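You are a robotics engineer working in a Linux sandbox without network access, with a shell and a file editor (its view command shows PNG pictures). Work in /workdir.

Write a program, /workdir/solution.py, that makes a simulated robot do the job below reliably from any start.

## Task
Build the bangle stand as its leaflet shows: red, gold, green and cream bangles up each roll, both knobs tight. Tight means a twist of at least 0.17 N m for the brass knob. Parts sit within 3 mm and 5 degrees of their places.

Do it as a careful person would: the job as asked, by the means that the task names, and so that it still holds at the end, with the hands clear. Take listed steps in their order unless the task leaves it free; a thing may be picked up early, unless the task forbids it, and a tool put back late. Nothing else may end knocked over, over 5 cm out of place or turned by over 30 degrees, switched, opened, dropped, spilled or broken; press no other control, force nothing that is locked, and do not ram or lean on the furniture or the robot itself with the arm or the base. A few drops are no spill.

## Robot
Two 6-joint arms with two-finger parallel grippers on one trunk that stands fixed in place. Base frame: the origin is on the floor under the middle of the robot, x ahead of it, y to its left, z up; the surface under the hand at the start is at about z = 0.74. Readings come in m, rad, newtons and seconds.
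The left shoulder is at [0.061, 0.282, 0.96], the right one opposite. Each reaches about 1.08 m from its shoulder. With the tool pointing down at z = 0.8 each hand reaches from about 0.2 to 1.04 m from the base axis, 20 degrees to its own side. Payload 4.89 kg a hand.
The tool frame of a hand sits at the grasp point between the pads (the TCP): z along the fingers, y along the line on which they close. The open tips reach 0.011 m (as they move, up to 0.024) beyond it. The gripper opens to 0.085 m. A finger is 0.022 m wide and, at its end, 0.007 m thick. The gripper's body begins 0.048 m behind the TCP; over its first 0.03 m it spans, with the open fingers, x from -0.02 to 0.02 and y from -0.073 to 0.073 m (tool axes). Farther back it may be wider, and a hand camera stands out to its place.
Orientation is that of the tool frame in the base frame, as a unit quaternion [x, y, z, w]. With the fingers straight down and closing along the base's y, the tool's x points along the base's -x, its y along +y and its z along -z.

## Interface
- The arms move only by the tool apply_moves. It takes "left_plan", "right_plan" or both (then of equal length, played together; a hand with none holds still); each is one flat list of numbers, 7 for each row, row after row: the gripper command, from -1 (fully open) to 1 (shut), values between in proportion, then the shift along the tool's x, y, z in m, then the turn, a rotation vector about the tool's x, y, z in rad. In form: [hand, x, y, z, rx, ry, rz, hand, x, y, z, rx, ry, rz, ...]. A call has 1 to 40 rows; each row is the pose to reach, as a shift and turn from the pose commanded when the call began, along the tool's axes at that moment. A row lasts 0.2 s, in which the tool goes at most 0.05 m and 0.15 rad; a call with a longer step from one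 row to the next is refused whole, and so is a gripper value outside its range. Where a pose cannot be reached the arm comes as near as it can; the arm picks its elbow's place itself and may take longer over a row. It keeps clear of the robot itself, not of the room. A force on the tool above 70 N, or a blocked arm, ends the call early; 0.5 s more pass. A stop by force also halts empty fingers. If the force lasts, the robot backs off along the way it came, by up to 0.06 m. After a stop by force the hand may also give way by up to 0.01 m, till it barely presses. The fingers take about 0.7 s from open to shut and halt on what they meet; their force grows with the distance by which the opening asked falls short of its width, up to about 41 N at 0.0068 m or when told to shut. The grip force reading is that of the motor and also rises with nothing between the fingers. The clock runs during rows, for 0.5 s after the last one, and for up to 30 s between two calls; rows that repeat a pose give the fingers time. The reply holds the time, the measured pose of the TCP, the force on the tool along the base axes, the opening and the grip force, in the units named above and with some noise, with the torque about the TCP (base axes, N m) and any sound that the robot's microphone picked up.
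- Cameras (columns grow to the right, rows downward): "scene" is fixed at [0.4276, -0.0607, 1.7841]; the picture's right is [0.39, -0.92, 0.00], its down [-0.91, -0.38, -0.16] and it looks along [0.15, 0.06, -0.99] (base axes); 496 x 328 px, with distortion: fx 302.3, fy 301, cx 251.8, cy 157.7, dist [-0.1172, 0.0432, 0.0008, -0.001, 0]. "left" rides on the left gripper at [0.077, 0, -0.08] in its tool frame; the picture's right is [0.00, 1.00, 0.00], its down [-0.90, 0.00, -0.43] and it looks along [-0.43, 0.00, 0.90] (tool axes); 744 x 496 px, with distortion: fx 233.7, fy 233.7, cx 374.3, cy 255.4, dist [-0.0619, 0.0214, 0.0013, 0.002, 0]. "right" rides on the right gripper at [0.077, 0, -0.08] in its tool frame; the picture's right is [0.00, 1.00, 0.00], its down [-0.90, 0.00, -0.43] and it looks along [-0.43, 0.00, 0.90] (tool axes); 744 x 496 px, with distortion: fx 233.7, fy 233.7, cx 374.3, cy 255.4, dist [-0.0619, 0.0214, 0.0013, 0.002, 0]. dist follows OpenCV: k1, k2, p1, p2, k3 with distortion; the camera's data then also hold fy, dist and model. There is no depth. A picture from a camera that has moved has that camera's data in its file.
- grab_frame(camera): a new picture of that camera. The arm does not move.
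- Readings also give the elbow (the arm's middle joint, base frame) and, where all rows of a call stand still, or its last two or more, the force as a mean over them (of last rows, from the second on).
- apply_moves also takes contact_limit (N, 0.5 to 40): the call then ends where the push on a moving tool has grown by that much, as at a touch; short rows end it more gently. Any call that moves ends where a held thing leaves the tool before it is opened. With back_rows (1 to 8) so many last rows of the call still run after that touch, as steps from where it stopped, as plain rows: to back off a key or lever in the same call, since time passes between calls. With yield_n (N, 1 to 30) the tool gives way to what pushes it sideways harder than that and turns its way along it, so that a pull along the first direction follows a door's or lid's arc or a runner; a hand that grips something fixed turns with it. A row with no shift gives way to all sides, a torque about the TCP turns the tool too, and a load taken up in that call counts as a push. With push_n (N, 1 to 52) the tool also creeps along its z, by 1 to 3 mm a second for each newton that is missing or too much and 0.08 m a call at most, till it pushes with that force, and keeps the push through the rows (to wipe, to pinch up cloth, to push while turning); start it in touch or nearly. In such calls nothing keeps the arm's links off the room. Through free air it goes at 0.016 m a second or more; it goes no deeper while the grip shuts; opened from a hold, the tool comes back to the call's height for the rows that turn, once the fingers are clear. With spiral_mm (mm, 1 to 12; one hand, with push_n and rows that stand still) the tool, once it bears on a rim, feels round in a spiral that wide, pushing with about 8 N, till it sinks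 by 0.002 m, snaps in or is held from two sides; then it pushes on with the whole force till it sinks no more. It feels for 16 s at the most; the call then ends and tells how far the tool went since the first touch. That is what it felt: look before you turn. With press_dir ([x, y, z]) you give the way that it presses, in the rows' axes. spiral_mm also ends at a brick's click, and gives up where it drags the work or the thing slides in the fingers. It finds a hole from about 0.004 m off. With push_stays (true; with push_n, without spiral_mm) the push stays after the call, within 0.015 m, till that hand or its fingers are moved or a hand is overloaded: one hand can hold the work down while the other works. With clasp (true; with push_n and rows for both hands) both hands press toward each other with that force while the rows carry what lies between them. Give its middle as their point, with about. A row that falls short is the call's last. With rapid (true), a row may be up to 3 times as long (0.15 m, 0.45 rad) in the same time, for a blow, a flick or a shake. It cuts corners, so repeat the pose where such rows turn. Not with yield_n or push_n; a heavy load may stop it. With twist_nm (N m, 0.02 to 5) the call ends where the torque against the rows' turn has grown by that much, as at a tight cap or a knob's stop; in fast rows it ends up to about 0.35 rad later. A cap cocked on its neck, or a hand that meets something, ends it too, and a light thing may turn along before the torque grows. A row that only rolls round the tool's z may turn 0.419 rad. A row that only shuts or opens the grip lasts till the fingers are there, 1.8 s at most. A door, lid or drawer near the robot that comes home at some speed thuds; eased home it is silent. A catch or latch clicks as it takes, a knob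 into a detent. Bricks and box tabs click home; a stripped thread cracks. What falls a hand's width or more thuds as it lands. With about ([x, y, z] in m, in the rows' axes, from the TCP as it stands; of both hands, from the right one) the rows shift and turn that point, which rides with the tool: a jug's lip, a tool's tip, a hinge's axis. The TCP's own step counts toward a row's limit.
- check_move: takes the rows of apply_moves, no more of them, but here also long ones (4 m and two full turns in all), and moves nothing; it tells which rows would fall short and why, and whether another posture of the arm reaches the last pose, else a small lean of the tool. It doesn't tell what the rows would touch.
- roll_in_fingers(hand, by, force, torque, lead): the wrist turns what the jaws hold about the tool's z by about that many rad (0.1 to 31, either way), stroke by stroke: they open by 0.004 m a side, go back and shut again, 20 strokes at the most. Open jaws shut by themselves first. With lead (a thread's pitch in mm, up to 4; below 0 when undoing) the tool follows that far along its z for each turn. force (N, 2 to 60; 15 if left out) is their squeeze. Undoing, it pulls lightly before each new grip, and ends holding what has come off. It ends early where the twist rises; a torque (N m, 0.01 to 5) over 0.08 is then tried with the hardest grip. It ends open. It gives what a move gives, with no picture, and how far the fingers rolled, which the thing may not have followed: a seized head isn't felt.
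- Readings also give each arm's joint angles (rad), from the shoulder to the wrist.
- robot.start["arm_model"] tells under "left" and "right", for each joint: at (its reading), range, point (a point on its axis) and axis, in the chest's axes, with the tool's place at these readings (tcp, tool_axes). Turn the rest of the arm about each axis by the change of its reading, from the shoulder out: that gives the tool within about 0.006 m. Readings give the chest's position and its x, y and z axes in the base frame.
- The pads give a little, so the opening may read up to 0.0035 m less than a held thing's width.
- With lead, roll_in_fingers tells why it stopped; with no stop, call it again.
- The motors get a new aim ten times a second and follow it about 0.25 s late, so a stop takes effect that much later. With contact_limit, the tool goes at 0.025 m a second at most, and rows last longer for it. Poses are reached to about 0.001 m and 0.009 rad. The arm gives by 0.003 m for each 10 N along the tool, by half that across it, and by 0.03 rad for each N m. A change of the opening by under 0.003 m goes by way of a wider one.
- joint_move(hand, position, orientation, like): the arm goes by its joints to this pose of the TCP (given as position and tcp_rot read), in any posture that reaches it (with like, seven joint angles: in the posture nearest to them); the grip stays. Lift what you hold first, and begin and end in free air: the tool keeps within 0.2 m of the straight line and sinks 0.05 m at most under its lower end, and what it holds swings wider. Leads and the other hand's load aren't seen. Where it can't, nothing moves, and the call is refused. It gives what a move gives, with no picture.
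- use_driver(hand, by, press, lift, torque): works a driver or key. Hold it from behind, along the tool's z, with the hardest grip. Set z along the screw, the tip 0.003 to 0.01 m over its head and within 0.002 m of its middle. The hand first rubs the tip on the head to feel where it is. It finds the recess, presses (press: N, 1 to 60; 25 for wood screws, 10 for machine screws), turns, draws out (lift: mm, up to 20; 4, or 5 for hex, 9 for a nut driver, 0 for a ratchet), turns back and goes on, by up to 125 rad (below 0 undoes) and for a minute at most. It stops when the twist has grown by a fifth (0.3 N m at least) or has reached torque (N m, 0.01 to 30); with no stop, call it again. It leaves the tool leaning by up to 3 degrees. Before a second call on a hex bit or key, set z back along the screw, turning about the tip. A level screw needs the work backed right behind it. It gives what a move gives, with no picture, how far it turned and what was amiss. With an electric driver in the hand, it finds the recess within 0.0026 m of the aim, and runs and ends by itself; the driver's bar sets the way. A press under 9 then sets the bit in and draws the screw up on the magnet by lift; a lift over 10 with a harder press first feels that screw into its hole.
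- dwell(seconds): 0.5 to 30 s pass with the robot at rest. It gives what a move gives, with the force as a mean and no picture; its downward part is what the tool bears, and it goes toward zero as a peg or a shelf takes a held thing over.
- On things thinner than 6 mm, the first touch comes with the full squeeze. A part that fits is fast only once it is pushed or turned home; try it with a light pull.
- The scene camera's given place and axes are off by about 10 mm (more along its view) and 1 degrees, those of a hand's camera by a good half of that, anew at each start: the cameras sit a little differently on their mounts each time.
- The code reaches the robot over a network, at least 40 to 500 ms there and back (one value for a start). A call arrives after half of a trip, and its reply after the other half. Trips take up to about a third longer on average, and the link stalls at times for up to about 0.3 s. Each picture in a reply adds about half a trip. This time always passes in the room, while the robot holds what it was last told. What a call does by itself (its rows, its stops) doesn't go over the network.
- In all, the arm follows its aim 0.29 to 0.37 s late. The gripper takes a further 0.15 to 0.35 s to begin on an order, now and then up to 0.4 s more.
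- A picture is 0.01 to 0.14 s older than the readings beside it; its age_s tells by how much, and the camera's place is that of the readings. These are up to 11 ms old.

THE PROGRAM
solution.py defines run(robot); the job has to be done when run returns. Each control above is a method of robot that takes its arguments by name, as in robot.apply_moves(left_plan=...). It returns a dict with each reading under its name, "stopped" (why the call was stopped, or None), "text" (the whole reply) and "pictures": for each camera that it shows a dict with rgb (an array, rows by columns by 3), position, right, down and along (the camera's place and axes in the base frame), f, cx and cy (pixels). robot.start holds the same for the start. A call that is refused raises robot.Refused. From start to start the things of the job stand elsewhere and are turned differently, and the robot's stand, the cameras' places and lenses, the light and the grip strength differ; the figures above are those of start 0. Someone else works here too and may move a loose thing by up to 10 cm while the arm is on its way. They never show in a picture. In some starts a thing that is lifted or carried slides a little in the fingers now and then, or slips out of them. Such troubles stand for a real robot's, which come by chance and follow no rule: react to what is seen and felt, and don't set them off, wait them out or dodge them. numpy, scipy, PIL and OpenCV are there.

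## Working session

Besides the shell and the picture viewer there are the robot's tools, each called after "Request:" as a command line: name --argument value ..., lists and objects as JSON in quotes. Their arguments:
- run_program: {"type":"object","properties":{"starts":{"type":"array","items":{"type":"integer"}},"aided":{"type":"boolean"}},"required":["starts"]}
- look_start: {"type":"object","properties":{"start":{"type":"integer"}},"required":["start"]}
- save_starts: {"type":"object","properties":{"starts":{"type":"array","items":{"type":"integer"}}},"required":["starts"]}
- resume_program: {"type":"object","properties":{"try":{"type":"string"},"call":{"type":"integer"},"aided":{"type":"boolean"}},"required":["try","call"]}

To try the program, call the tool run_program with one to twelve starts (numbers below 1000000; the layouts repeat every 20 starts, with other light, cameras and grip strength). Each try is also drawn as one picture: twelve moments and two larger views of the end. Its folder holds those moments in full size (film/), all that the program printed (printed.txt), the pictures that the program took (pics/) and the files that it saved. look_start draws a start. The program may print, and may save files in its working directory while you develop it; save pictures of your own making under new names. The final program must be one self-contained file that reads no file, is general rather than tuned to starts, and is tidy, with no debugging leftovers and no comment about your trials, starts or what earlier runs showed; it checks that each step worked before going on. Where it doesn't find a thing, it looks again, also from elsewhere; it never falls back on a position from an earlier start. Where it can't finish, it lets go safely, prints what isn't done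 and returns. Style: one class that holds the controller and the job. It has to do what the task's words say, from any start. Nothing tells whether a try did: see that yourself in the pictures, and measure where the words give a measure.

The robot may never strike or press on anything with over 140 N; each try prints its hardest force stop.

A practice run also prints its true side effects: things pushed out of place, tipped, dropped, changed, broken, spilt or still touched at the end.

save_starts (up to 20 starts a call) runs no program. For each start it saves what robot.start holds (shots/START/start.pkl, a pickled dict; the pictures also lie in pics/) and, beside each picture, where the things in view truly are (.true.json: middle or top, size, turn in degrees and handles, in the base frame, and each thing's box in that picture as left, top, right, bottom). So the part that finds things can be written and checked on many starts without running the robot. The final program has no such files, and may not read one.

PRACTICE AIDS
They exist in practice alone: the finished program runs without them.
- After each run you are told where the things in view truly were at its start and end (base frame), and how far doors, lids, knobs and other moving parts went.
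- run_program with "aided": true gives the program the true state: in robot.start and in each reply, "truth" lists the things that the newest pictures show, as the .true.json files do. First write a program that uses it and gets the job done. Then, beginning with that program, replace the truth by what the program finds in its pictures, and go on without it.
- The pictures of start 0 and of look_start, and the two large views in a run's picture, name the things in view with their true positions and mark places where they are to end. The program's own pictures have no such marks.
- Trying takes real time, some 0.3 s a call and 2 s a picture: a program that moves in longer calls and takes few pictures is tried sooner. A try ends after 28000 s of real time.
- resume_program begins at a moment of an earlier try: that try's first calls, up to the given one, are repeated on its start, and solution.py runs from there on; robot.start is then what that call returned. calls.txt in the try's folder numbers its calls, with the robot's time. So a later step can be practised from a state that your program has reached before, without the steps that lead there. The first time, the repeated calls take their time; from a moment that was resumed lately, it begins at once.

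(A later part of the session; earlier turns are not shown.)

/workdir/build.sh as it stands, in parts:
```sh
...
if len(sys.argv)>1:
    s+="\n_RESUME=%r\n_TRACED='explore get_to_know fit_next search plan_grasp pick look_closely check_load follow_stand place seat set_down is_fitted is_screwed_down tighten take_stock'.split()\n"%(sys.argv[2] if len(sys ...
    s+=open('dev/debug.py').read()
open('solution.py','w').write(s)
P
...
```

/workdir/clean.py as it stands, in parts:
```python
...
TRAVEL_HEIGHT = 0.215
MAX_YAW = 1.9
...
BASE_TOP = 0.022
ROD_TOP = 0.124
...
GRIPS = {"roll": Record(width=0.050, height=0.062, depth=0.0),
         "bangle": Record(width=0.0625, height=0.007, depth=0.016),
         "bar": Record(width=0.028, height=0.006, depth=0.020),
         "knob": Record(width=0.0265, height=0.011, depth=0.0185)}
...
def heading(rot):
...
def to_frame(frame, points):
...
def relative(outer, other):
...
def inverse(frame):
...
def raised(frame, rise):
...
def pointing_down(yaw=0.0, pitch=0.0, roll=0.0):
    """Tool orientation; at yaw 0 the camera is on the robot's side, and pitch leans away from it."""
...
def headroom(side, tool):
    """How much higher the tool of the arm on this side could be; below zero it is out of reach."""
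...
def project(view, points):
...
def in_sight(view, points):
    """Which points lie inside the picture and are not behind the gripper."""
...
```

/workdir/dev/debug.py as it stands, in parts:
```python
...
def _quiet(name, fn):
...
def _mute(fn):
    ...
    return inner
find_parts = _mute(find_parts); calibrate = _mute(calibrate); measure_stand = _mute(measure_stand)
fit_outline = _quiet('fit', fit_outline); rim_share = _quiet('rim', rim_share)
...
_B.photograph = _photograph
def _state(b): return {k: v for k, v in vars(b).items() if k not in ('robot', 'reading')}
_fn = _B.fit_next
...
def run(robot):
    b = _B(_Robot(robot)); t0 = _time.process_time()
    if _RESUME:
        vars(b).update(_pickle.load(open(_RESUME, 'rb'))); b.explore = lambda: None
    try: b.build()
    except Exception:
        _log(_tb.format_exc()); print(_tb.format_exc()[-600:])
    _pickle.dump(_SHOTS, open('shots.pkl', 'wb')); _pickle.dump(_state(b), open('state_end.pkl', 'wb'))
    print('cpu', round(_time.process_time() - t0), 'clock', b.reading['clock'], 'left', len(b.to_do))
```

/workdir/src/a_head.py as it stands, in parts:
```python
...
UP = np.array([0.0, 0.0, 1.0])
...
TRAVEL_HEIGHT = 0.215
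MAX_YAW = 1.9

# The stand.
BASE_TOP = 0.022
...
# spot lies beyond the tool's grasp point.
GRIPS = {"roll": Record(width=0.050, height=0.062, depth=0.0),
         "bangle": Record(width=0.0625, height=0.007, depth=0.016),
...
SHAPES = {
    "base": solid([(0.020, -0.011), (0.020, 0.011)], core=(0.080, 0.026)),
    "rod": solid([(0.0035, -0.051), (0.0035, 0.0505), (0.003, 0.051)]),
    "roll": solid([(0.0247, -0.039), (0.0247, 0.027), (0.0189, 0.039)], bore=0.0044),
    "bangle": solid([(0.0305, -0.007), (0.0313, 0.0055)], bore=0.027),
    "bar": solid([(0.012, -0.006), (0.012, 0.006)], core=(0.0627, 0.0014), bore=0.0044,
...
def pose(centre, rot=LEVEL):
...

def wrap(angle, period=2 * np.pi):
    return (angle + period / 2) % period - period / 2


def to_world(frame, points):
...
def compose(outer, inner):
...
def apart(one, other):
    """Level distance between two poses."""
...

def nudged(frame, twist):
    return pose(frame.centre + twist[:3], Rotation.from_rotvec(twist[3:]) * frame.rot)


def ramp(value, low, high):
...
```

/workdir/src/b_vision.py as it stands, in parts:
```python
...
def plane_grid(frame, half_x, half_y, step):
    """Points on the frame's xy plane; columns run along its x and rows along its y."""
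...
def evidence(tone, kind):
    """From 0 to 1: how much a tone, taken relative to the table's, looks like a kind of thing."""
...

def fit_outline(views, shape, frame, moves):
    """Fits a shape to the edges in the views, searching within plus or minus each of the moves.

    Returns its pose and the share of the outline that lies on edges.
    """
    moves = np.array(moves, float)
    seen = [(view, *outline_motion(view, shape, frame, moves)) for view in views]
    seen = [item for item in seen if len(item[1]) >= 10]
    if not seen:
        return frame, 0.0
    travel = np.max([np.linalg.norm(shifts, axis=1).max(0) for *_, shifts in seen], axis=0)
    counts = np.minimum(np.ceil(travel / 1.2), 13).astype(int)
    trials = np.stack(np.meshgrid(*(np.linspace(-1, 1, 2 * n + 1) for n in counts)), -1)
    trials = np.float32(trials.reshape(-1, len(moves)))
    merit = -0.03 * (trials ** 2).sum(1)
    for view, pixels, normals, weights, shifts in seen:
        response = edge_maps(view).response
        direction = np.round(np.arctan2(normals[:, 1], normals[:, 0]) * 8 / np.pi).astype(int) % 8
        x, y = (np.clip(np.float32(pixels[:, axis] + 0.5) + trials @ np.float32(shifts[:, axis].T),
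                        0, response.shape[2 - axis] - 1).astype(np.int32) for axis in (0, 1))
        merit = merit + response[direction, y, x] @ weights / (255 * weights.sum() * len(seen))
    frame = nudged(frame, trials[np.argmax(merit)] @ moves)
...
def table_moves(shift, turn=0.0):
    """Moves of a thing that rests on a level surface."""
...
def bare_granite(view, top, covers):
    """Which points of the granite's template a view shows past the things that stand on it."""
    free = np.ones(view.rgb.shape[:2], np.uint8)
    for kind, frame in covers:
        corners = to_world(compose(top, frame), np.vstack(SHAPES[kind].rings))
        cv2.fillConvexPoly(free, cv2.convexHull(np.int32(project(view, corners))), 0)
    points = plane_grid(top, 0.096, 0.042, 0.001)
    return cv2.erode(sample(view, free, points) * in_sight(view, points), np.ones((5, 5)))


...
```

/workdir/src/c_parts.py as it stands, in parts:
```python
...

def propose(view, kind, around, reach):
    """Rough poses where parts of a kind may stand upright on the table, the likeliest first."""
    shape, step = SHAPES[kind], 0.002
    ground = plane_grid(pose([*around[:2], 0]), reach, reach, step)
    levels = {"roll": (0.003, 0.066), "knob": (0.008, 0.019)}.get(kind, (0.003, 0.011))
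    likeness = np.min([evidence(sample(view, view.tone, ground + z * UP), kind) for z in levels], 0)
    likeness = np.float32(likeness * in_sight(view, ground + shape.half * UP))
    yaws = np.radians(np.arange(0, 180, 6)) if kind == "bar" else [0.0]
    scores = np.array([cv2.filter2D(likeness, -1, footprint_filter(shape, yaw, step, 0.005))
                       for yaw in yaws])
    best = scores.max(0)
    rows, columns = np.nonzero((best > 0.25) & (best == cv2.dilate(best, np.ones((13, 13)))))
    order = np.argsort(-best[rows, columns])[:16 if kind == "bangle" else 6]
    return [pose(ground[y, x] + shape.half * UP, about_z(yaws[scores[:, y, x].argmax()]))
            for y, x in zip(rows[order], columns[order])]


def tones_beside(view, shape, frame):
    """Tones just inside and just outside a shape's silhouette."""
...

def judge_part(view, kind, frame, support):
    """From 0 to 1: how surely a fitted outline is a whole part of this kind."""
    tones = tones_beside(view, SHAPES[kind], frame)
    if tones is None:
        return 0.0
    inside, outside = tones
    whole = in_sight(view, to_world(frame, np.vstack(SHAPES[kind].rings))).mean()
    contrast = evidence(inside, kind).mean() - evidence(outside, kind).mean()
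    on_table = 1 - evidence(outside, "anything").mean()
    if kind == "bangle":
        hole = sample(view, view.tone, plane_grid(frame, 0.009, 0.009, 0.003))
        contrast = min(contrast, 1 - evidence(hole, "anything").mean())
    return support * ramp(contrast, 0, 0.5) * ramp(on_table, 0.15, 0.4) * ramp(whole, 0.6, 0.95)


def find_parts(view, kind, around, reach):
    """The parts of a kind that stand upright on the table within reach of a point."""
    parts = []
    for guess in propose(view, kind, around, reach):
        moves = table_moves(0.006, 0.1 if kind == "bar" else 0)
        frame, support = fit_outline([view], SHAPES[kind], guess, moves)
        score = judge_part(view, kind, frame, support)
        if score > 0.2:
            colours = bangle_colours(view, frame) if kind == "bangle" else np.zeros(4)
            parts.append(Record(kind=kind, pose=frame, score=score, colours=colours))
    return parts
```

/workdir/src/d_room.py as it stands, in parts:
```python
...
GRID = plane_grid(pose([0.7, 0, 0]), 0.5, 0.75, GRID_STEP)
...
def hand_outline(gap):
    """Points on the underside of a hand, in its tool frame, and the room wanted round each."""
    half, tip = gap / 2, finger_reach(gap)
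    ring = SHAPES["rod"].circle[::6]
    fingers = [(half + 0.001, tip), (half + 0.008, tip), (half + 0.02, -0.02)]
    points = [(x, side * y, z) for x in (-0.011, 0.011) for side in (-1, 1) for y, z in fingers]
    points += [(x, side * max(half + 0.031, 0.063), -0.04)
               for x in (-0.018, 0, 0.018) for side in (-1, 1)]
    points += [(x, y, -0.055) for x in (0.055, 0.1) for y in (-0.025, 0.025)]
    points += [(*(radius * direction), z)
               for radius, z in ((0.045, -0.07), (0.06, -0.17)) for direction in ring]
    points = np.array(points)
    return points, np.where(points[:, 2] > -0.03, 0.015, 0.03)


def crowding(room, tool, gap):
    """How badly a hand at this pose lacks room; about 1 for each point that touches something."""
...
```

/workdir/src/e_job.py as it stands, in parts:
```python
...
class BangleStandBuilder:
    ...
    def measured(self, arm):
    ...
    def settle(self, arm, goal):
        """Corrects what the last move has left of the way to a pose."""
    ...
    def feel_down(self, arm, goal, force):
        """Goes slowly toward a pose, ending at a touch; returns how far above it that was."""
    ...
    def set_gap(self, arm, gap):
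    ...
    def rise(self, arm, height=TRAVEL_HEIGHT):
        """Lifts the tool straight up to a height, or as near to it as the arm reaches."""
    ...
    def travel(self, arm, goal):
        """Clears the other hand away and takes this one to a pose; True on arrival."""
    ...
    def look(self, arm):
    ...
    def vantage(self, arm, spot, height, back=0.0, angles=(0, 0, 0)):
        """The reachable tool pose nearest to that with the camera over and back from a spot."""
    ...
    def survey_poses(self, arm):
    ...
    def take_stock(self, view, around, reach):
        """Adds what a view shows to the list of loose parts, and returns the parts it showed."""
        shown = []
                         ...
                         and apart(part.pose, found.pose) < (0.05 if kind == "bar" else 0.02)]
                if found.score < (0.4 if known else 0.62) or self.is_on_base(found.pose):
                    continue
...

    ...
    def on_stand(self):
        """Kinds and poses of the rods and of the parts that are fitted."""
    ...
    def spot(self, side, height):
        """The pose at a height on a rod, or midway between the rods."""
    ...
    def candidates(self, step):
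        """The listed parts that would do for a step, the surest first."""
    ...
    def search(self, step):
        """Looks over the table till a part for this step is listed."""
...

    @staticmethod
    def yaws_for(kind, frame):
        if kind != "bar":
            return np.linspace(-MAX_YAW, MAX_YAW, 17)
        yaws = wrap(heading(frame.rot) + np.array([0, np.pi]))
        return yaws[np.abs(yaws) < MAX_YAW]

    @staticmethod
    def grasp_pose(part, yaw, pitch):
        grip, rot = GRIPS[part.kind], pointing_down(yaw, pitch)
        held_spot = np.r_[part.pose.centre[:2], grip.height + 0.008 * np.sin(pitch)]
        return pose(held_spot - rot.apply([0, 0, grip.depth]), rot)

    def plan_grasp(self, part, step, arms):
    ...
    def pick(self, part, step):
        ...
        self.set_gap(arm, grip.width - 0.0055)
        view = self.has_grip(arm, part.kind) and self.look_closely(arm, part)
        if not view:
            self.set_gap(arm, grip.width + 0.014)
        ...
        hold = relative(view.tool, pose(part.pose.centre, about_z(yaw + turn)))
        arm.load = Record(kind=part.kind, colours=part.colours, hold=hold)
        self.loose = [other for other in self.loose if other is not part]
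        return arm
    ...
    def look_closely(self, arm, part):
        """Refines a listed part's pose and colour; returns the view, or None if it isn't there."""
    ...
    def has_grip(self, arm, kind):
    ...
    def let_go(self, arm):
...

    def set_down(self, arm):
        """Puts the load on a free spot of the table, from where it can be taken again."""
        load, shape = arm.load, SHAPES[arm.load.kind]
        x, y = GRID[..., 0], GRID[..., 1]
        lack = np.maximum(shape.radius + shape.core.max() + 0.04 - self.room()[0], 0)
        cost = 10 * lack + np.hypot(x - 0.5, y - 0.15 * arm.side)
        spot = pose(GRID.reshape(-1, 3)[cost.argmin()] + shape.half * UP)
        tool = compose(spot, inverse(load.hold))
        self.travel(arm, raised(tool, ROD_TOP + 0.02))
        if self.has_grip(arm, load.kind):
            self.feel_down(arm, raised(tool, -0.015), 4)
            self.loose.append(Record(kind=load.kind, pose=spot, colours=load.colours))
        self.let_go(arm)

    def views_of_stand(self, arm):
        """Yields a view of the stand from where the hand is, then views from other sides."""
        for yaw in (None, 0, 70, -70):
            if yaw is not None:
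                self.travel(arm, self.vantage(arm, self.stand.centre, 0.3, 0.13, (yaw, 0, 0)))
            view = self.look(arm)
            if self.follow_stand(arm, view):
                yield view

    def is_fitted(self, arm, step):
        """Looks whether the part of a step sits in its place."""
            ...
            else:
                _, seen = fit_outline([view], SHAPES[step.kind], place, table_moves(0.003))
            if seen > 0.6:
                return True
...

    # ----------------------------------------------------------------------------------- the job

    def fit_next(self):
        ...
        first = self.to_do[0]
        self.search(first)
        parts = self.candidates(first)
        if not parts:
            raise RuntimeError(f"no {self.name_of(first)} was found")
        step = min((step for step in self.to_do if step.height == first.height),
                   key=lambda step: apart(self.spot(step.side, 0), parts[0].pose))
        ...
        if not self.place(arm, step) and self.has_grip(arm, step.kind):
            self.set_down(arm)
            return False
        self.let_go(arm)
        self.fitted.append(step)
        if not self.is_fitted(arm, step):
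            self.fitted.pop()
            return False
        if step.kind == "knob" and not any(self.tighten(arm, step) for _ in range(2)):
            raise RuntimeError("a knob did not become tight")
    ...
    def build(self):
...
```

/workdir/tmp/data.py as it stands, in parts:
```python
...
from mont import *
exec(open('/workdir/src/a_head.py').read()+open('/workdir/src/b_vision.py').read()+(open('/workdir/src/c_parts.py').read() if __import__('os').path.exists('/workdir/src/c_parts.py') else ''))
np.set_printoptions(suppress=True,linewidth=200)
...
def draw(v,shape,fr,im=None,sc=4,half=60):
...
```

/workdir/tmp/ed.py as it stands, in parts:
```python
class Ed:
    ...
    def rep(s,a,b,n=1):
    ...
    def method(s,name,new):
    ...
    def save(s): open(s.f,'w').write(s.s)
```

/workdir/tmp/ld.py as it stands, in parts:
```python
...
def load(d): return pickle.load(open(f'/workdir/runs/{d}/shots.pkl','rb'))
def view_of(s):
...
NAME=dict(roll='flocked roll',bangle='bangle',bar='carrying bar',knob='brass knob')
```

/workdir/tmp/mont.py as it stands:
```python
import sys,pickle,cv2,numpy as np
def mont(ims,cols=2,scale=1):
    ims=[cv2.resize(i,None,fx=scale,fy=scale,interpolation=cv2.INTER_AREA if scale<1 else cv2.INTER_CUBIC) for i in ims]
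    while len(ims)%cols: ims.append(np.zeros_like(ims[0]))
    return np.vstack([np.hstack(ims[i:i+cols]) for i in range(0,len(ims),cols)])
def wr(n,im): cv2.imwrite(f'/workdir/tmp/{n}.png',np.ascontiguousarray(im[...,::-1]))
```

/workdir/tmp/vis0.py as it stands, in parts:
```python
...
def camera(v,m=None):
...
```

```bash
cd /workdir/tmp; cat > t19.py <<'E'
from ld import *
st=pickle.load(open(glob.glob('/workdir/shots/0/start.pkl')[0],'rb'))
for h in ('left','right'):
    m=st['arm_model'][h]
    print(h, m if not isinstance(m,dict) else {k:v for k,v in m.items()})
ims=[]
for d,name in (('024_start10','flocked roll'),('024_start11','brass knob'),('024_start13','brass knob')):
    S=load(d); seen=[]
    for i,s in enumerate(S):
        for t in s['truth'] or []:
            if t['name']==name and t['tilt']>5:
                v=view_of(s); p=np.array(t['centre'])-[0,0,.74]
                if in_sight(v,p[None])[0]: seen.append((np.linalg.norm(p-v.camera.centre),i,t,v,p))
    seen.sort(key=lambda x:x[0]); print(d,len(seen),seen[0][2], [ (round(x[0],2),x[1]) for x in seen[:6]])
    for _,i,t,v,p in seen[:4]:
        half=60 if 'roll' in name else 30
        c=project(v,p); x0,y0=(c-half).astype(int); sc=360//(2*half)
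        im=cv2.warpAffine(v.rgb,np.float32([[sc,0,(0.5-x0)*sc-0.5],[0,sc,(0.5-y0)*sc-0.5]]),(360,360),flags=cv2.INTER_CUBIC)
        ims.append(im)
    while len(ims)%4: ims.append(ims[0]*0)
wr('a',mont(ims,4))
E
python3 t19.py
```

```text
left {'at': [-0.00611, 0.00995, 0.0, 1.71007, 1.72002, 1.5708, -0.00611], 'range': [[-2.96706, 2.96706], [-1.65806, 1.95477], [0.0, 0.0], [0.03491, 2.86234], [-1.15192, 4.76475], [-2.96706, 2.96706], [-3.05433, 3.05433]], 'point': [[0.06, 0.42, 0.0], [0.0608, 0.282, 0.0], [0.0608, 0.282, 0.0], [0.0643, 0.413, 0.425], [0.4519, 0.4154, 0.3667], [0.4527, 0.2884, 0.3667], [0.5527, 0.289, 0.2667]], 'axis': [[0.0, 0.0, -1.0], [-0.0061, 1.0, 0.0], [0.0, 0.0, 0.0], [-0.0061, 1.0, 0.0], [0.0061, -1.0, 0.0], [1.0, 0.0061, 0.0], [0.0, 0.0, 1.0]], 'slides': [False, False, False, False, False, False, False], 'tcp': [0.5527, 0.289, 0.1247], 'tool_axes': [[-1.0, 0.0, 0.0], [0.0, 1.0, 0.0], [0.0, 0.0, -1.0]]}
right {'at': [0.1323, 0.12339, 0.0, 1.76208, 1.88548, 1.5708, 0.1323], 'range': [[-2.96706, 2.96706], [-1.65806, 1.95477], [0.0, 0.0], [0.03491, 2.86234], [-1.15192, 4.76475], [-2.96706, 2.96706], [-3.05433, 3.05433]], 'point': [[0.06, -0.42, 0.0], [0.0418, -0.2832, 0.0], [0.0418, -0.2832, 0.0], [0.1109, -0.4062, 0.4218], [0.4804, -0.357, 0.3004], [0.4637, -0.2311, 0.3004], [0.5628, -0.2179, 0.2004]], 'axis': [[0.0, 0.0, 1.0], [-0.1319, 0.9913, 0.0], [0.0, 0.0, 0.0], [-0.1319, 0.9913, 0.0], [0.1319, -0.9913, 0.0], [-0.9913, -0.1319, 0.0], [0.0, 0.0, -1.0]], 'slides': [False, False, False, False, False, False, False], 'tcp': [0.5628, -0.2179, 0.0584], 'tool_axes': [[-1.0, 0.0, 0.0], [0.0, 1.0, 0.0], [0.0, 0.0, -1.0]]}
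024_start10 36 {'name': 'flocked roll', 'centre': [0.797, 0.08, 0.765], 'size': [0.05, 0.049, 0.078], 'yaw': -6.0, 'tilt': 90, 'foot_top_z': [0.734, 0.796]} [(np.float64(0.22), 55), (np.float64(0.24), 54), (np.float64(0.26), 75), (np.float64(0.27), 81), (np.float64(0.27), 82), (np.float64(0.28), 74)]
024_start11 25 {'name': 'brass knob', 'centre': [0.875, 0.233, 0.754], 'size': [0.027, 0.027, 0.022], 'yaw': -18.0, 'tilt': 90, 'foot_top_z': [0.736, 0.771]} [(np.float64(0.14), 113), (np.float64(0.14), 127), (np.float64(0.14), 123), (np.float64(0.14), 115), (np.float64(0.14), 121), (np.float64(0.15), 119)]
024_start13 2 {'name': 'brass knob', 'centre': [0.617, -0.234, 0.754], 'size': [0.027, 0.027, 0.022], 'yaw': 13.0, 'tilt': 90, 'foot_top_z': [0.735, 0.773]} [(np.float64(0.29), 85), (np.float64(0.51), 86)]
```

View /workdir/tmp/a.png

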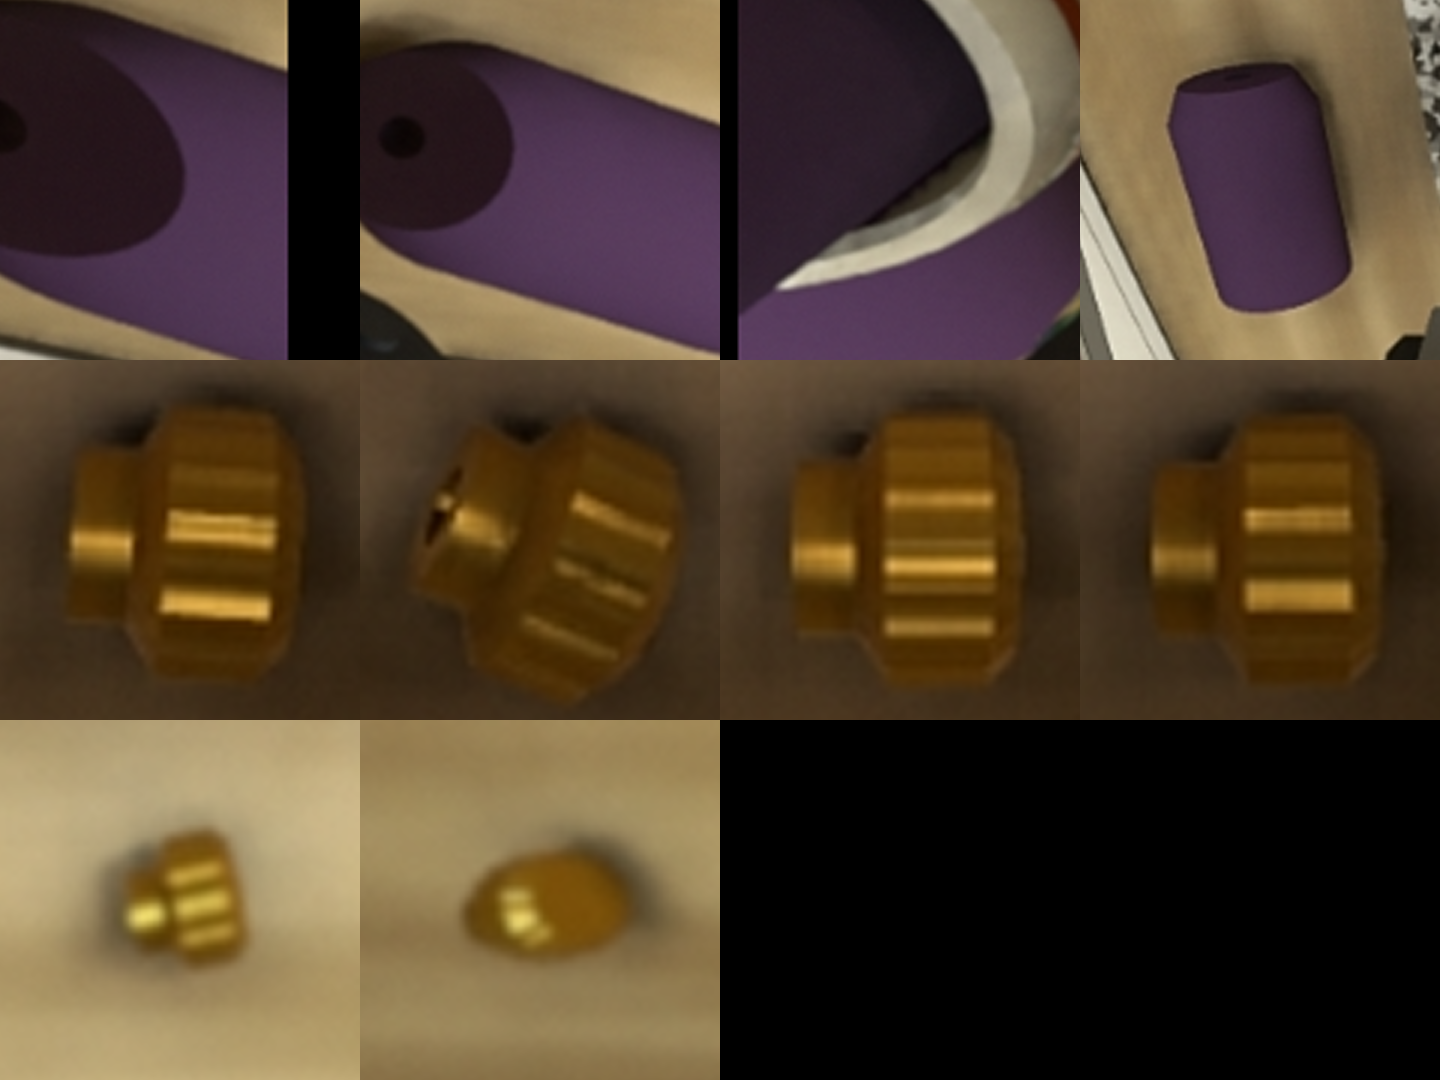

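```bash
cd /workdir; cp -r src tmp/src_before_recovery; cd tmp; cat > e1.py <<'E'
from ed import Ed
a=Ed('a_head.py')
a.rep('''MAX_YAW = 1.9
''','''MAX_YAW = 1.9
PITCH_RANGE = (-0.96, 0.45)
''')
a.rep('"roll": Record(width=0.050, height=0.062, depth=0.0)','"roll": Record(width=0.050, height=0.054, depth=0.008)')
a.rep('''def wrap(''','''def tilt(rot):
    return np.arccos(np.clip(rot.apply(UP)[2], -1, 1))


def wrap(''')
a.rep('''def nudged(''','''def corners_of(kind, frame):
    return to_world(frame, np.vstack(SHAPES[kind].rings))


def resting(kind, spot, rot, floor=0.0):
    """The pose in which a part, turned so, touches a floor at a spot."""
    return pose([*spot[:2], floor - corners_of(kind, pose([0, 0, 0], rot))[:, 2].min()], rot)


def nudged(''')
a.save()

b=Ed('b_vision.py')
b.rep('''def fit_outline(views, shape, frame, moves):
    """Fits a shape to the edges in the views, searching within plus or minus each of the moves.

    Returns its pose and the share of the outline that lies on edges.
    """
''','''def fit_outline(views, shape, frame, moves):
    """Fits a shape to the edges in the views by some moves; the first three are searched through.

    Returns its pose and the share of the outline that lies on edges.
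    """
''')
b.rep('''counts = np.minimum(np.ceil(travel / 1.2), 13).astype(int)
    trials = np.stack(np.meshgrid(*(np.linspace(-1, 1, 2 * n + 1) for n in counts)), -1)
''','''counts = np.minimum(np.ceil(travel / 1.2), 13).astype(int) * (np.arange(len(moves)) < 3)
    trials = np.stack(np.meshgrid(*(np.arange(-n, n + 1) / max(n, 1) for n in counts)), -1)
''')
b.rep("corners = to_world(compose(top, frame), np.vstack(SHAPES[kind].rings))","corners = corners_of(kind, compose(top, frame))")
b.save()

c=Ed('c_parts.py')
c.rep('''def propose(view, kind, around, reach):
    """Rough poses where parts of a kind may stand upright on the table, the likeliest first."""
    shape, step = SHAPES[kind], 0.002
    ground = plane_grid(pose([*around[:2], 0]), reach, reach, step)
    levels = {"roll": (0.003, 0.066), "knob": (0.008, 0.019)}.get(kind, (0.003, 0.011))
''','''def propose(view, kind, around, reach, levels):
    """Rough poses where a part's footprint shows at all of some levels, the likeliest first."""
    shape, step = SHAPES[kind], 0.002
    ground = plane_grid(pose([*around[:2], 0]), reach, reach, step)
''')
c.rep('''    for guess in propose(view, kind, around, reach):
''','''    levels = {"roll": (0.003, 0.066), "knob": (0.008, 0.019)}.get(kind, (0.003, 0.011))
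    for guess in propose(view, kind, around, reach, levels):
''')
c.rep("in_sight(view, to_world(frame, np.vstack(SHAPES[kind].rings))).mean()","in_sight(view, corners_of(kind, frame)).mean()")
c.rep('''def judge_part(view''','''def filled_share(view, kind, frame):
    """How much of a part's outline is filled with the colour of its kind."""
    tones = tones_beside(view, SHAPES[kind], frame)
    return evidence(tones[0], kind).mean() if tones else 0.0


def judge_part(view''')
c.s=c.s.rstrip('\n')+'''


def fit_fallen(views, kind, spot, floors):
    """The part of a kind that best explains the views, however it may have come to rest at a spot."""
    tilts = {"bangle": (0, 20, 90), "bar": (0,)}.get(kind, (0, 90, 180))
    trials = []
    for floor in floors:
        for angle in tilts:
            turn = 0.27 if kind == "bar" or angle % 180 else 0
            for yaw in range(0, 360, 30) if turn else [0]:
                guess = resting(kind, spot, Rotation.from_euler("ZY", [yaw, angle], True), floor)
                trials.append(fit_outline(views, SHAPES[kind], guess, table_moves(0.014, turn)))
    parts = []
    for frame, support in sorted(trials, key=lambda trial: -trial[1])[:5]:
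        for _ in range(2 * (len(views) > 1)):
            frame, support = fit_outline(views, SHAPES[kind], frame, np.diag([0.004] * 3 + [0.2] * 3))
        filled = np.median([filled_share(view, kind, frame) for view in views])
        parts.append(Record(kind=kind, pose=frame, score=support * ramp(filled, 0.2, 0.7)))
    return max(parts, key=lambda part: part.score)
'''
c.save()
E
python3 e1.py; cd ..; ./build.sh; cd tmp; cat > t20.py <<'E'
from ld import *
import time
ims=[]
for d,kind,sets in (('024_start10','roll',[(22,23),(23,24),(22,),(23,),(21,),(81,82)]),('024_start11','knob',[(113,),(112,113),(112,),(126,127)]),('024_start13','knob',[(85,),(85,86)])):
    S=load(d)
    for I in sets:
        V=[view_of(S[i]) for i in I]
        T=[t for t in S[I[0]]['truth'] if t['name']==NAME[kind] and t['tilt']>5]
        if not T: print('none',I); continue
        p=np.array(T[0]['centre'])-[0,0,.74]
        G=propose(V[0],kind,p,0.1,(SHAPES[kind].radius,))
        if not G: print('no proposal'); continue
        g=min(G,key=lambda g:apart(g,pose(p)))
        t=time.time(); r=fit_fallen(V,kind,g.centre,(0,))
        a=r.pose.rot.apply(UP)
        print(d,I,'guess',((g.centre-p)*1e3).round(0)[:2],'err',((r.pose.centre-p)*1e3).round(1),'tilt %.0f head %.0f score %.2f  %.1fs'%(np.degrees(tilt(r.pose.rot)),np.degrees(np.arctan2(a[1],a[0])),r.score,time.time()-t))
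        ims.append(draw(V[0],SHAPES[kind],r.pose,sc=3,half=60) if kind=='roll' else draw(V[0],SHAPES[kind],r.pose,sc=6,half=30))
wr('a',mont(ims,4))
E
python3 t20.py
```

```text
1366 solution.py
024_start10 (22, 23) guess [  0. -16.] err [-0.1  0.3  0.4] tilt 90 head -96 score 0.97  0.8s
024_start10 (23, 24) guess [-14. -12.] err [0.1 0.4 0.2] tilt 90 head -96 score 0.98  0.8s
024_start10 (22,) guess [  0. -16.] err [ 0.7  0.5 -0.4] tilt 90 head -97 score 0.99  0.2s
024_start10 (23,) guess [-14. -12.] err [ 0.   0.6 -0.4] tilt 90 head -96 score 0.94  0.3s
024_start10 (21,) guess [ 2. 18.] err [ 0.8  6.6 -0.4] tilt 90 head 84 score 0.69  0.3s
024_start10 (81, 82) guess [ -2. -16.] err [-0.1  0.3 -0.5] tilt 90 head -96 score 0.96  1.1s
024_start11 (113,) guess [2. 0.] err [-0.1 -0.3 -0.7] tilt 90 head 71 score 0.76  0.2s
024_start11 (112, 113) guess [0. 0.] err [-0.4  0.2  0.1] tilt 88 head 72 score 0.77  0.5s
024_start11 (112,) guess [0. 0.] err [-0.  -0.2 -0.7] tilt 90 head 73 score 0.86  0.1s
024_start11 (126, 127) guess [0. 0.] err [ 1.4  0.2 -2.4] tilt 88 head 77 score 0.79  0.6s
024_start13 (85,) guess [0. 0.] err [-0.6 -0.1 -0.7] tilt 90 head 98 score 0.89  0.1s
024_start13 (85, 86) guess [0. 0.] err [-0.4 -0.2 -0.1] tilt 90 head 103 score 0.89  0.4s
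```

View /workdir/tmp/a.png

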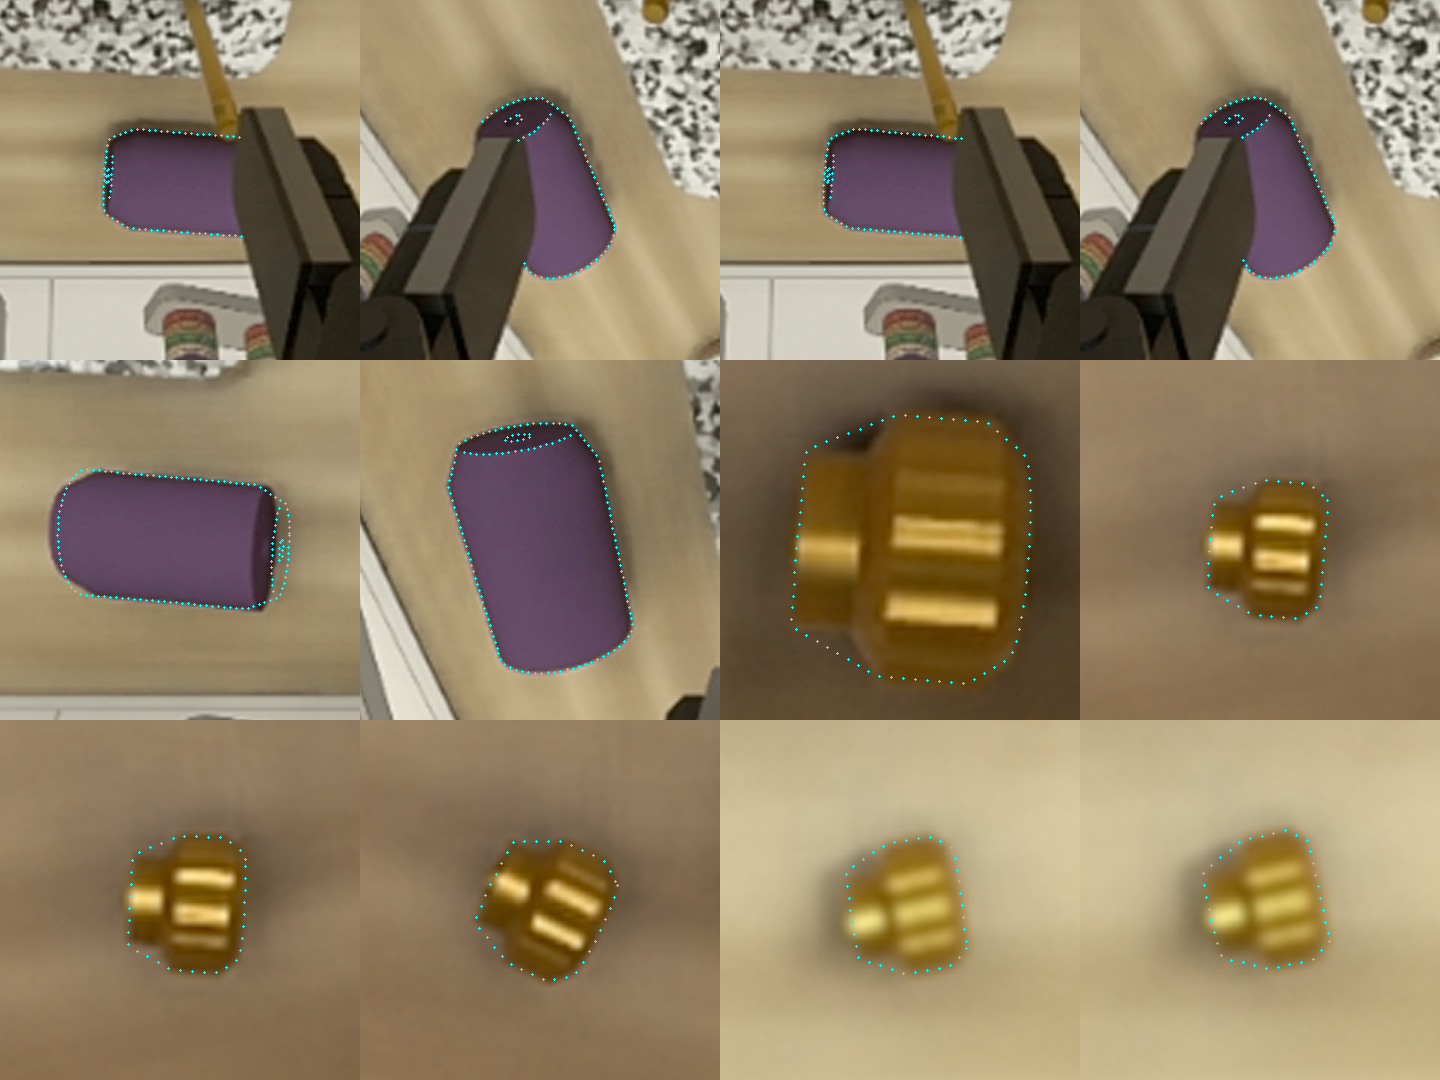

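```bash
cd /workdir/tmp; cat > e1.py <<'E'
from ed import Ed
c=Ed('c_parts.py')
c.rep('''                trials.append(fit_outline(views, SHAPES[kind], guess, table_moves(0.014, turn)))
''','''                trials.append(fit_outline(views, shape, guess, table_moves(0.01 + shape.half / 3, turn)))
''')
c.rep('''    trials = []
    for floor''','''    shape, trials = SHAPES[kind], []
    for floor''')
c.rep("fit_outline(views, SHAPES[kind], frame, np.diag","fit_outline(views, shape, frame, np.diag")
c.s=c.s.rstrip('\n')+'''


def is_standing(part):
    """Whether a part stands the right way up on the table itself."""
    return tilt(part.pose.rot) < 0.1 and part.pose.centre[2] < SHAPES[part.kind].half + 0.003


def upright_pitch(kind, hold):
    """The tool's pitch at which a part that is held so stands upright."""
    x, _, z = hold.rot.apply(UP)
    return wrap(np.arctan2(-x, -z) + 0.9, np.pi if kind == "bangle" else 2 * np.pi) - 0.9
'''
c.save()

d=Ed('d_room.py')
d.rep("((0.045, -0.07), (0.06, -0.17))","((0.045, -0.07), (0.06, -0.17), (0.06, -0.25))")
d.save()

e=Ed('e_job.py')
e.method('yaws_for','''
    @staticmethod
    def yaws_for(kind, frame):
        """The tool's yaws at which its fingers can close on a part."""
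        if kind == "bar":
            along = heading(frame.rot)
        elif np.sin(tilt(frame.rot)) > 0.1:
            along = np.arctan2(*frame.rot.apply(UP)[1::-1])
        else:
            return np.linspace(-MAX_YAW, MAX_YAW, 17)
        yaws = wrap(along + np.array([0, np.pi]))
        return yaws[np.abs(yaws) < MAX_YAW]
''')
e.method('grasp_pose','''
    @staticmethod
    def grasp_pose(part, yaw, pitch):
        grip, rot = GRIPS[part.kind], pointing_down(yaw, pitch)
        above = (grip.height - SHAPES[part.kind].half) * is_standing(part) + 0.008 * np.sin(pitch)
        return pose(part.pose.centre + above * UP - rot.apply([0, 0, grip.depth]), rot)
''')
e.rep('''        view = self.has_grip(arm, part.kind) and self.look_closely(arm, part)
''','''        view = self.has_grip(arm, part.kind) and self.look_closely(arm, part)
''')
e.method('set_down','''
    def set_down(self, arm):
        """Puts the load on a free spot of the table, upright or else on its side; returns where."""
        load, room = arm.load, self.room()
        pitch = upright_pitch(load.kind, load.hold)
        if not PITCH_RANGE[0] - 0.25 < pitch < PITCH_RANGE[1] + 0.15:
            pitch -= np.sign(pitch) * np.pi / 2
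        rot = pointing_down(arm.side * np.pi / 2 * (abs(pitch) > 0.4 or not load.stood),
                            np.clip(pitch, *PITCH_RANGE))
        wanted = np.linalg.norm(corners_of(load.kind, pose([0, 0, 0])), axis=1).max() + 0.03
        choices = []
        for spot, free in zip(GRID[::4, ::4].reshape(-1, 3), room[0, ::4, ::4].ravel()):
            if 0.42 < spot[0] < 0.66 and abs(spot[1] - 0.05 * arm.side) < 0.25:
                tool = compose(resting(load.kind, spot, rot * load.hold.rot), inverse(load.hold))
                cost = (crowding(room, tool, arm.gap + 0.018) + 200 * max(wanted - free, 0)
                        + np.hypot(spot[0] - 0.5, spot[1] - 0.05 * arm.side))
                choices.append((cost, tool))
        tool = min(choices, key=lambda choice: choice[0])[1]
        if self.travel(arm, raised(tool, ROD_TOP + 0.02)) and self.has_grip(arm, load.kind):
            self.feel_down(arm, raised(tool, -0.01), 4)
        spot = compose(arm.aim, load.hold).centre
        self.let_go(arm)
        return spot
''')
e.rep('''    def views_of_stand(self, arm):''','''    # ---------------------------------------------------------------------------------- checking

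    def views_of_stand(self, arm):''')
e.rep('''                _, seen = fit_outline([view], SHAPES[step.kind], place, table_moves(0.003))
''','''                frame, seen = fit_outline([view], SHAPES[step.kind], place, table_moves(0.003))
                seen = min(seen, filled_share(view, step.kind, frame)) * (apart(frame, place) < 0.004)
''')
e.rep('''    # ----------------------------------------------------------------------------------- the job
''','''    # ------------------------------------------------------------------------------ fallen parts

    def arm_near(self, spot):
        return max(self.arms, key=lambda arm: arm.side * spot[1])

    def floors_at(self, spot):
        return (0.0, BASE_TOP) if self.is_on_base(pose(spot), 0.02) else (0.0,)

    def is_known(self, kind, frame):
        """Whether a pose is that of a listed part or of something in its place on the stand."""
        things = [(part.kind, part.pose) for part in self.loose] + self.on_stand()
        return any(other in (kind, "rod") and apart(frame, there) < 0.01 for other, there in things)

    def examine(self, kind, spot):
        """Looks at a spot from three sides; returns the part that lies there, or None."""
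        arm, views = self.arm_near(spot), []
        for yaw in (-65, 0, 65):
            self.travel(arm, self.vantage(arm, spot, 0.26, 0.11, (yaw, 0, 0)))
            views.append(self.look(arm))
        part = fit_fallen(views, kind, spot, self.floors_at(spot))
        part.arm, part.view = arm, views[1]
        return part if part.score > 0.5 and not self.is_known(kind, part.pose) else None

    def find_fallen(self, kind, near):
        """Looks for a part that isn't listed, first round a spot and then over the whole table."""
        first = self.arm_near(near)
        lookouts = [(first, self.vantage(first, near, 0.36, 0.06))]
        lookouts += [(arm, tool) for arm in sorted(self.arms, key=lambda arm: arm is not first)
                     for tool in self.survey_poses(arm)]
        tried = []
        for arm, tool in lookouts:
            self.travel(arm, tool)
            view = self.look(arm)
            guesses = propose(view, kind, view.camera.centre, 0.32, [SHAPES[kind].half])
            suspects = [fit_fallen([view], kind, guess.centre, self.floors_at(guess.centre))
                        for guess in guesses if not self.is_known(kind, guess)]
            for suspect in sorted(suspects, key=lambda suspect: -suspect.score):
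                if suspect.score > 0.5 and all(apart(suspect.pose, other) > 0.02 for other in tried):
                    tried.append(suspect.pose)
                    part = self.examine(kind, suspect.pose.centre)
                    if part:
                        return part
        return None

    def lift_fallen(self, part):
        """Grasps a part as it lies, so that it can best be turned upright; True if it is held."""
        arm, grip, room, plans = part.arm, GRIPS[part.kind], self.room(without=part), []
        for yaw in self.yaws_for(part.kind, part.pose):
            for pitch in np.linspace(-1, 1, 7) * PITCH_RANGE[1]:
                tool = self.grasp_pose(part, yaw, pitch)
                if headroom(arm.side, tool) > 0.05:
                    left_to_turn = abs(upright_pitch(part.kind, relative(tool, part.pose)))
                    plans.append((crowding(room, tool, grip.width + 0.016) + 3 * left_to_turn
                                  + 0.05 * yaw ** 2, tool))
        if not plans:
            raise RuntimeError(f"a {part.kind} lies out of reach")
        tool = min(plans, key=lambda plan: plan[0])[1]
        self.set_gap(arm, grip.width + 0.016)
        self.travel(arm, raised(tool, TRAVEL_HEIGHT - tool.centre[2]))
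        if not self.feel_down(arm, raised(tool, 0.05), 8):
            self.settle(arm, raised(tool, 0.05))
        if self.feel_down(arm, tool, 8) < 0.005:
            hold = relative(arm.aim, part.pose)
            self.set_gap(arm, grip.width - 0.0055)
            if self.has_grip(arm, part.kind):
                arm.load = Record(kind=part.kind, hold=hold, stood=False)
                return True
        self.set_gap(arm, grip.width + 0.016)
        self.rise(arm)
        return False

    def retrieve(self, kind, near):
        """Finds a part that has fallen, and sees to it that it stands on the table and is listed."""
        for _ in range(6):
            part = self.find_fallen(kind, near)
            if not part:
                return
            near = part.pose.centre
            if is_standing(part) and any(other.kind == kind and apart(other.pose, part.pose) < 0.01
                                         for other in self.take_stock(part.view, near, 0.05)):
                return
            if self.lift_fallen(part):
                near = self.set_down(part.arm)

    # ----------------------------------------------------------------------------------- the job
''')
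e.method('is_on_base','''
    def is_on_base(self, frame, margin=0.0):
        return (np.abs(to_frame(self.stand, frame.centre)[:2]) - margin < [0.1, 0.046]).all()
''')
e.rep("arm.load = Record(kind=part.kind, colours=part.colours, hold=hold)","arm.load = Record(kind=part.kind, hold=hold, stood=True)")
e.rep('''        self.search(first)
        parts = self.candidates(first)
''','''        self.search(first)
        if not self.candidates(first):
            self.retrieve(first.kind, self.stand.centre)
        parts = self.candidates(first)
''')
e.rep('''            self.set_down(arm)
            return False
        self.let_go(arm)
''','''            self.retrieve(step.kind, self.set_down(arm))
            return False
        released = arm.aim.centre
        self.let_go(arm)
''')
e.rep('''            self.fitted.pop()
''','''            self.fitted.pop()
            self.retrieve(step.kind, released)
''')
e.save()
E
python3 e1.py; cd ..; sed -i "s/tighten take_stock/tighten take_stock examine find_fallen lift_fallen retrieve/" build.sh
python3 - <<'E'
s=open('/workdir/dev/debug.py').read()
s=s.replace("find_parts = _mute(find_parts);","find_parts = _mute(find_parts); fit_fallen = _quiet('fallen', _mute(fit_fallen)); filled_share = _quiet('filled', filled_share);")
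s=s.replace("""    try: b.build()
""","""    try:
        if _BEFORE: exec(_BEFORE, globals(), dict(b=b))
        b.build()
""")
open('/workdir/dev/debug.py','w').write(s)
s=open('/workdir/build.sh').read()
s=s.replace("""    s+=open('dev/debug.py').read()
""","""    s+="_BEFORE=%r\\n"%(open(sys.argv[3]).read() if len(sys.argv)>3 else None)
    s+=open('dev/debug.py').read()
""").replace("sys.argv[2] if len(sys.argv)>2 else None","sys.argv[2] if len(sys.argv)>2 and sys.argv[2]!='-' else None")
open('/workdir/build.sh','w').write(s)
E
ls runs/024_start10 runs/024_start11 runs/024_start13 | grep state | tr '\n' ' '
```

```text
state_0039.pkl state_0060.pkl state_0082.pkl state_0091.pkl state_0093.pkl state_0119.pkl state_0140.pkl state_0161.pkl state_0182.pkl state_0204.pkl state_0227.pkl state_0251.pkl state_0274.pkl state_0295.pkl state_0389.pkl state_end.pkl state_0039.pkl state_0047.pkl state_0050.pkl state_0072.pkl state_0096.pkl state_0119.pkl state_0141.pkl state_0163.pkl state_0187.pkl state_0218.pkl state_0243.pkl state_0266.pkl state_0286.pkl state_0308.pkl state_0333.pkl state_0357.pkl state_0380.pkl state_0471.pkl state_0492.pkl state_0502.pkl state_0512.pkl state_0522.pkl state_0532.pkl state_0542.pkl state_0552.pkl state_end.pkl state_0039.pkl state_0048.pkl state_0050.pkl state_0073.pkl state_0094.pkl state_0119.pkl state_0142.pkl state_0166.pkl state_0187.pkl state_0207.pkl state_0228.pkl state_0249.pkl state_0272.pkl state_0295.pkl state_0394.pkl state_end.pkl 
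```

```bash
cd /workdir; cat > dev/b1.py <<'E'
b.loose = [p for p in b.loose if apart(p.pose, pose([0.807, 0.179, 0])) > 0.01]
for arm in b.arms: arm.aim = b.measured(arm); arm.parked = False; arm.gap = round(b.reading[arm.name + '_finger_gap'], 3)
b.to_do = b.to_do[:2]
b.retrieve('roll', b.arms[0].aim.centre)
E
./build.sh dev /workdir/runs/024_start10/state_0039.pkl dev/b1.py
```

```text
1592 solution.py
```

Request:
resume_program --try "024_start10" --call 53 --aided true

```text
start 10: the program crashed; ended at 123 s after 1 calls; force stops 0; side effects: none; picture: runs/025_start10/film.png
truly, at the start (base frame, m): granite base middle [0.687, 0.024, 0.802], turned -93.0 degrees; bangle middle [0.629, 0.241, 0.747], turned -145.0 degrees; bangle middle [0.69, -0.141, 0.747], turned 178.0 degrees; bangle middle [0.677, -0.245, 0.747], turned 47.0 degrees; bangle middle [0.462, 0.092, 0.747], turned 118.0 degrees; bangle middle [0.513, 0.234, 0.747], turned -144.0 degrees; bangle middle [0.806, -0.1, 0.747], turned 9.0 degrees; bangle middle [0.57, -0.197, 0.747], turned 49.0 degrees; bangle middle [0.76, 0.273, 0.747], turned 138.0 degrees; flocked roll middle [0.807, 0.179, 0.779], turned 13.0 degrees; flocked roll middle [0.6, -0.385, 0.779], turned 128.0 degrees; carrying bar middle [0.594, 0.013, 0.746], turned -92.0 degrees; brass knob middle [0.847, 0.302, 0.751], turned -167.0 degrees; brass knob middle [0.911, -0.283, 0.751], turned -51.0 degrees; duster middle [0.633, 0.434, 0.746], its own corners [[0.551, 0.349, 0.744], [0.711, 0.355, 0.741], [0.699, 0.513, 0.743], [0.545, 0.508, 0.741]], 80% lying open; rag tray middle [0.8, 0.43, 0.757], turned -90.0 degrees
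truly, at the end (base frame, m): granite base middle [0.687, 0.024, 0.802], turned -93.0 degrees; bangle middle [0.629, 0.241, 0.747], turned -145.0 degrees; bangle middle [0.69, -0.141, 0.747], turned 178.0 degrees; bangle middle [0.677, -0.245, 0.747], turned 47.0 degrees; bangle middle [0.462, 0.092, 0.747], turned 118.0 degrees; bangle middle [0.513, 0.234, 0.747], turned -144.0 degrees; bangle middle [0.806, -0.1, 0.747], turned 9.0 degrees; bangle middle [0.57, -0.197, 0.747], turned 49.0 degrees; bangle middle [0.76, 0.273, 0.747], turned 138.0 degrees; flocked roll middle [0.797, 0.08, 0.765], turned -6.0 degrees; flocked roll middle [0.6, -0.385, 0.779], turned 128.0 degrees; carrying bar middle [0.594, 0.013, 0.746], turned -92.0 degrees; brass knob middle [0.847, 0.302, 0.751], turned -167.0 degrees; brass knob middle [0.911, -0.283, 0.751], turned -51.0 degrees; bangle leaflet middle [0.974, 0.01, 0.873], turned -90.0 degrees; rag tray middle [0.8, 0.43, 0.757], turned -90.0 degrees
 self.reading = self.robot.apply_moves(**{f"{arm.name}_plan": plan.ravel().tolist()},
                   ~~~~~~~~~~~~~~~~~~~~~~^^^^^^^^^^^^^^^^^^^^^^^^^^^^^^^^^^^^^^^^^^^^^^^
                                          **limits)
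                                          ^^^^^^^^^
  File "solution.py", line 1549, in call
    r = getattr(s.r, n)(**k)
           ~~~~~~~~~~~~^^
Refused: -1.0235294117647054 is not a number from -1 to 1

Traceback (most recent call last):
  File "solution.py", line 1591, in run
    _pickle.dump(_SHOTS, open('shots.pkl', 'wb')); _pickle.dump(_state(b), open('state_end.pkl', 'wb'))
                                                   ~~~~~~~~~~~~^^^^^^^^^^^^^^^^^^^^^^^^^^^^^^^^^^^^^^^^
AttributeError: Can't get local object 'run.<locals>.<lambda>'
```

```bash
cd /workdir; sed -i "s/arm.gap = round(b.reading\[arm.name + '_finger_gap'\], 3)/arm.gap = min(0.085, round(b.reading[arm.name + '_finger_gap'], 3))/" dev/b1.py; sed -i "s/if k not in ('robot', 'reading')/if k not in ('robot', 'reading', 'explore')/" dev/debug.py
./build.sh dev /workdir/runs/024_start10/state_0039.pkl dev/b1.py
```

```text
1592 solution.py
```

Request:
resume_program --try "024_start10" --call 53 --aided true

```text
start 10: the program ran to its end; ended at 325 s after 89 calls; force stops 0; side effects: none; picture: runs/026_start10/film.png
truly, at the start (base frame, m): granite base middle [0.687, 0.024, 0.802], turned -93.0 degrees; bangle middle [0.629, 0.241, 0.747], turned -145.0 degrees; bangle middle [0.69, -0.141, 0.747], turned 178.0 degrees; bangle middle [0.677, -0.245, 0.747], turned 47.0 degrees; bangle middle [0.462, 0.092, 0.747], turned 118.0 degrees; bangle middle [0.513, 0.234, 0.747], turned -144.0 degrees; bangle middle [0.806, -0.1, 0.747], turned 9.0 degrees; bangle middle [0.57, -0.197, 0.747], turned 49.0 degrees; bangle middle [0.76, 0.273, 0.747], turned 138.0 degrees; flocked roll middle [0.807, 0.179, 0.779], turned 13.0 degrees; flocked roll middle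 [0.6, -0.385, 0.779], turned 128.0 degrees; carrying bar middle [0.594, 0.013, 0.746], turned -92.0 degrees; brass knob middle [0.847, 0.302, 0.751], turned -167.0 degrees; brass knob middle [0.911, -0.283, 0.751], turned -51.0 degrees; duster middle [0.633, 0.434, 0.746], its own corners [[0.551, 0.349, 0.744], [0.711, 0.355, 0.741], [0.699, 0.513, 0.743], [0.545, 0.508, 0.741]], 80% lying open; rag tray middle [0.8, 0.43, 0.757], turned -90.0 degrees
truly, at the end (base frame, m): granite base middle [0.687, 0.024, 0.802], turned -93.0 degrees; bangle middle [0.629, 0.241, 0.747], turned -145.0 degrees; bangle middle [0.69, -0.141, 0.747], turned 178.0 degrees; bangle middle [0.677, -0.245, 0.747], turned 47.0 degrees; bangle middle [0.462, 0.092, 0.747], turned 118.0 degrees; bangle middle [0.513, 0.234, 0.747], turned -144.0 degrees; bangle middle [0.806, -0.1, 0.747], turned 9.0 degrees; bangle middle [0.57, -0.197, 0.747], turned 49.0 degrees; bangle middle [0.76, 0.273, 0.747], turned 138.0 degrees; flocked roll middle [0.69, 0.075, 0.801], turned 17.0 degrees; flocked roll middle [0.683, -0.028, 0.801], turned 87.0 degrees; carrying bar middle [0.594, 0.013, 0.746], turned -92.0 degrees; brass knob middle [0.847, 0.302, 0.751], turned -167.0 degrees; brass knob middle [0.911, -0.283, 0.751], turned -51.0 degrees; desk board middle [0.46, -0.615, 0.755], turned -90.0 degrees; leg clamp middle [0.62, -0.455, 0.744], turned 0.0 degrees
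solution.py:1500: UserWarning: Gimbal lock detected. Setting third angle to zero since it is not possible to uniquely determine all angles.
  return '{' + ' '.join(f'{k}={_fmt(v)}' for k, v in vars(x).items() if k != 'sides') + '}'
cpu 9 clock 324.6 left 0
```

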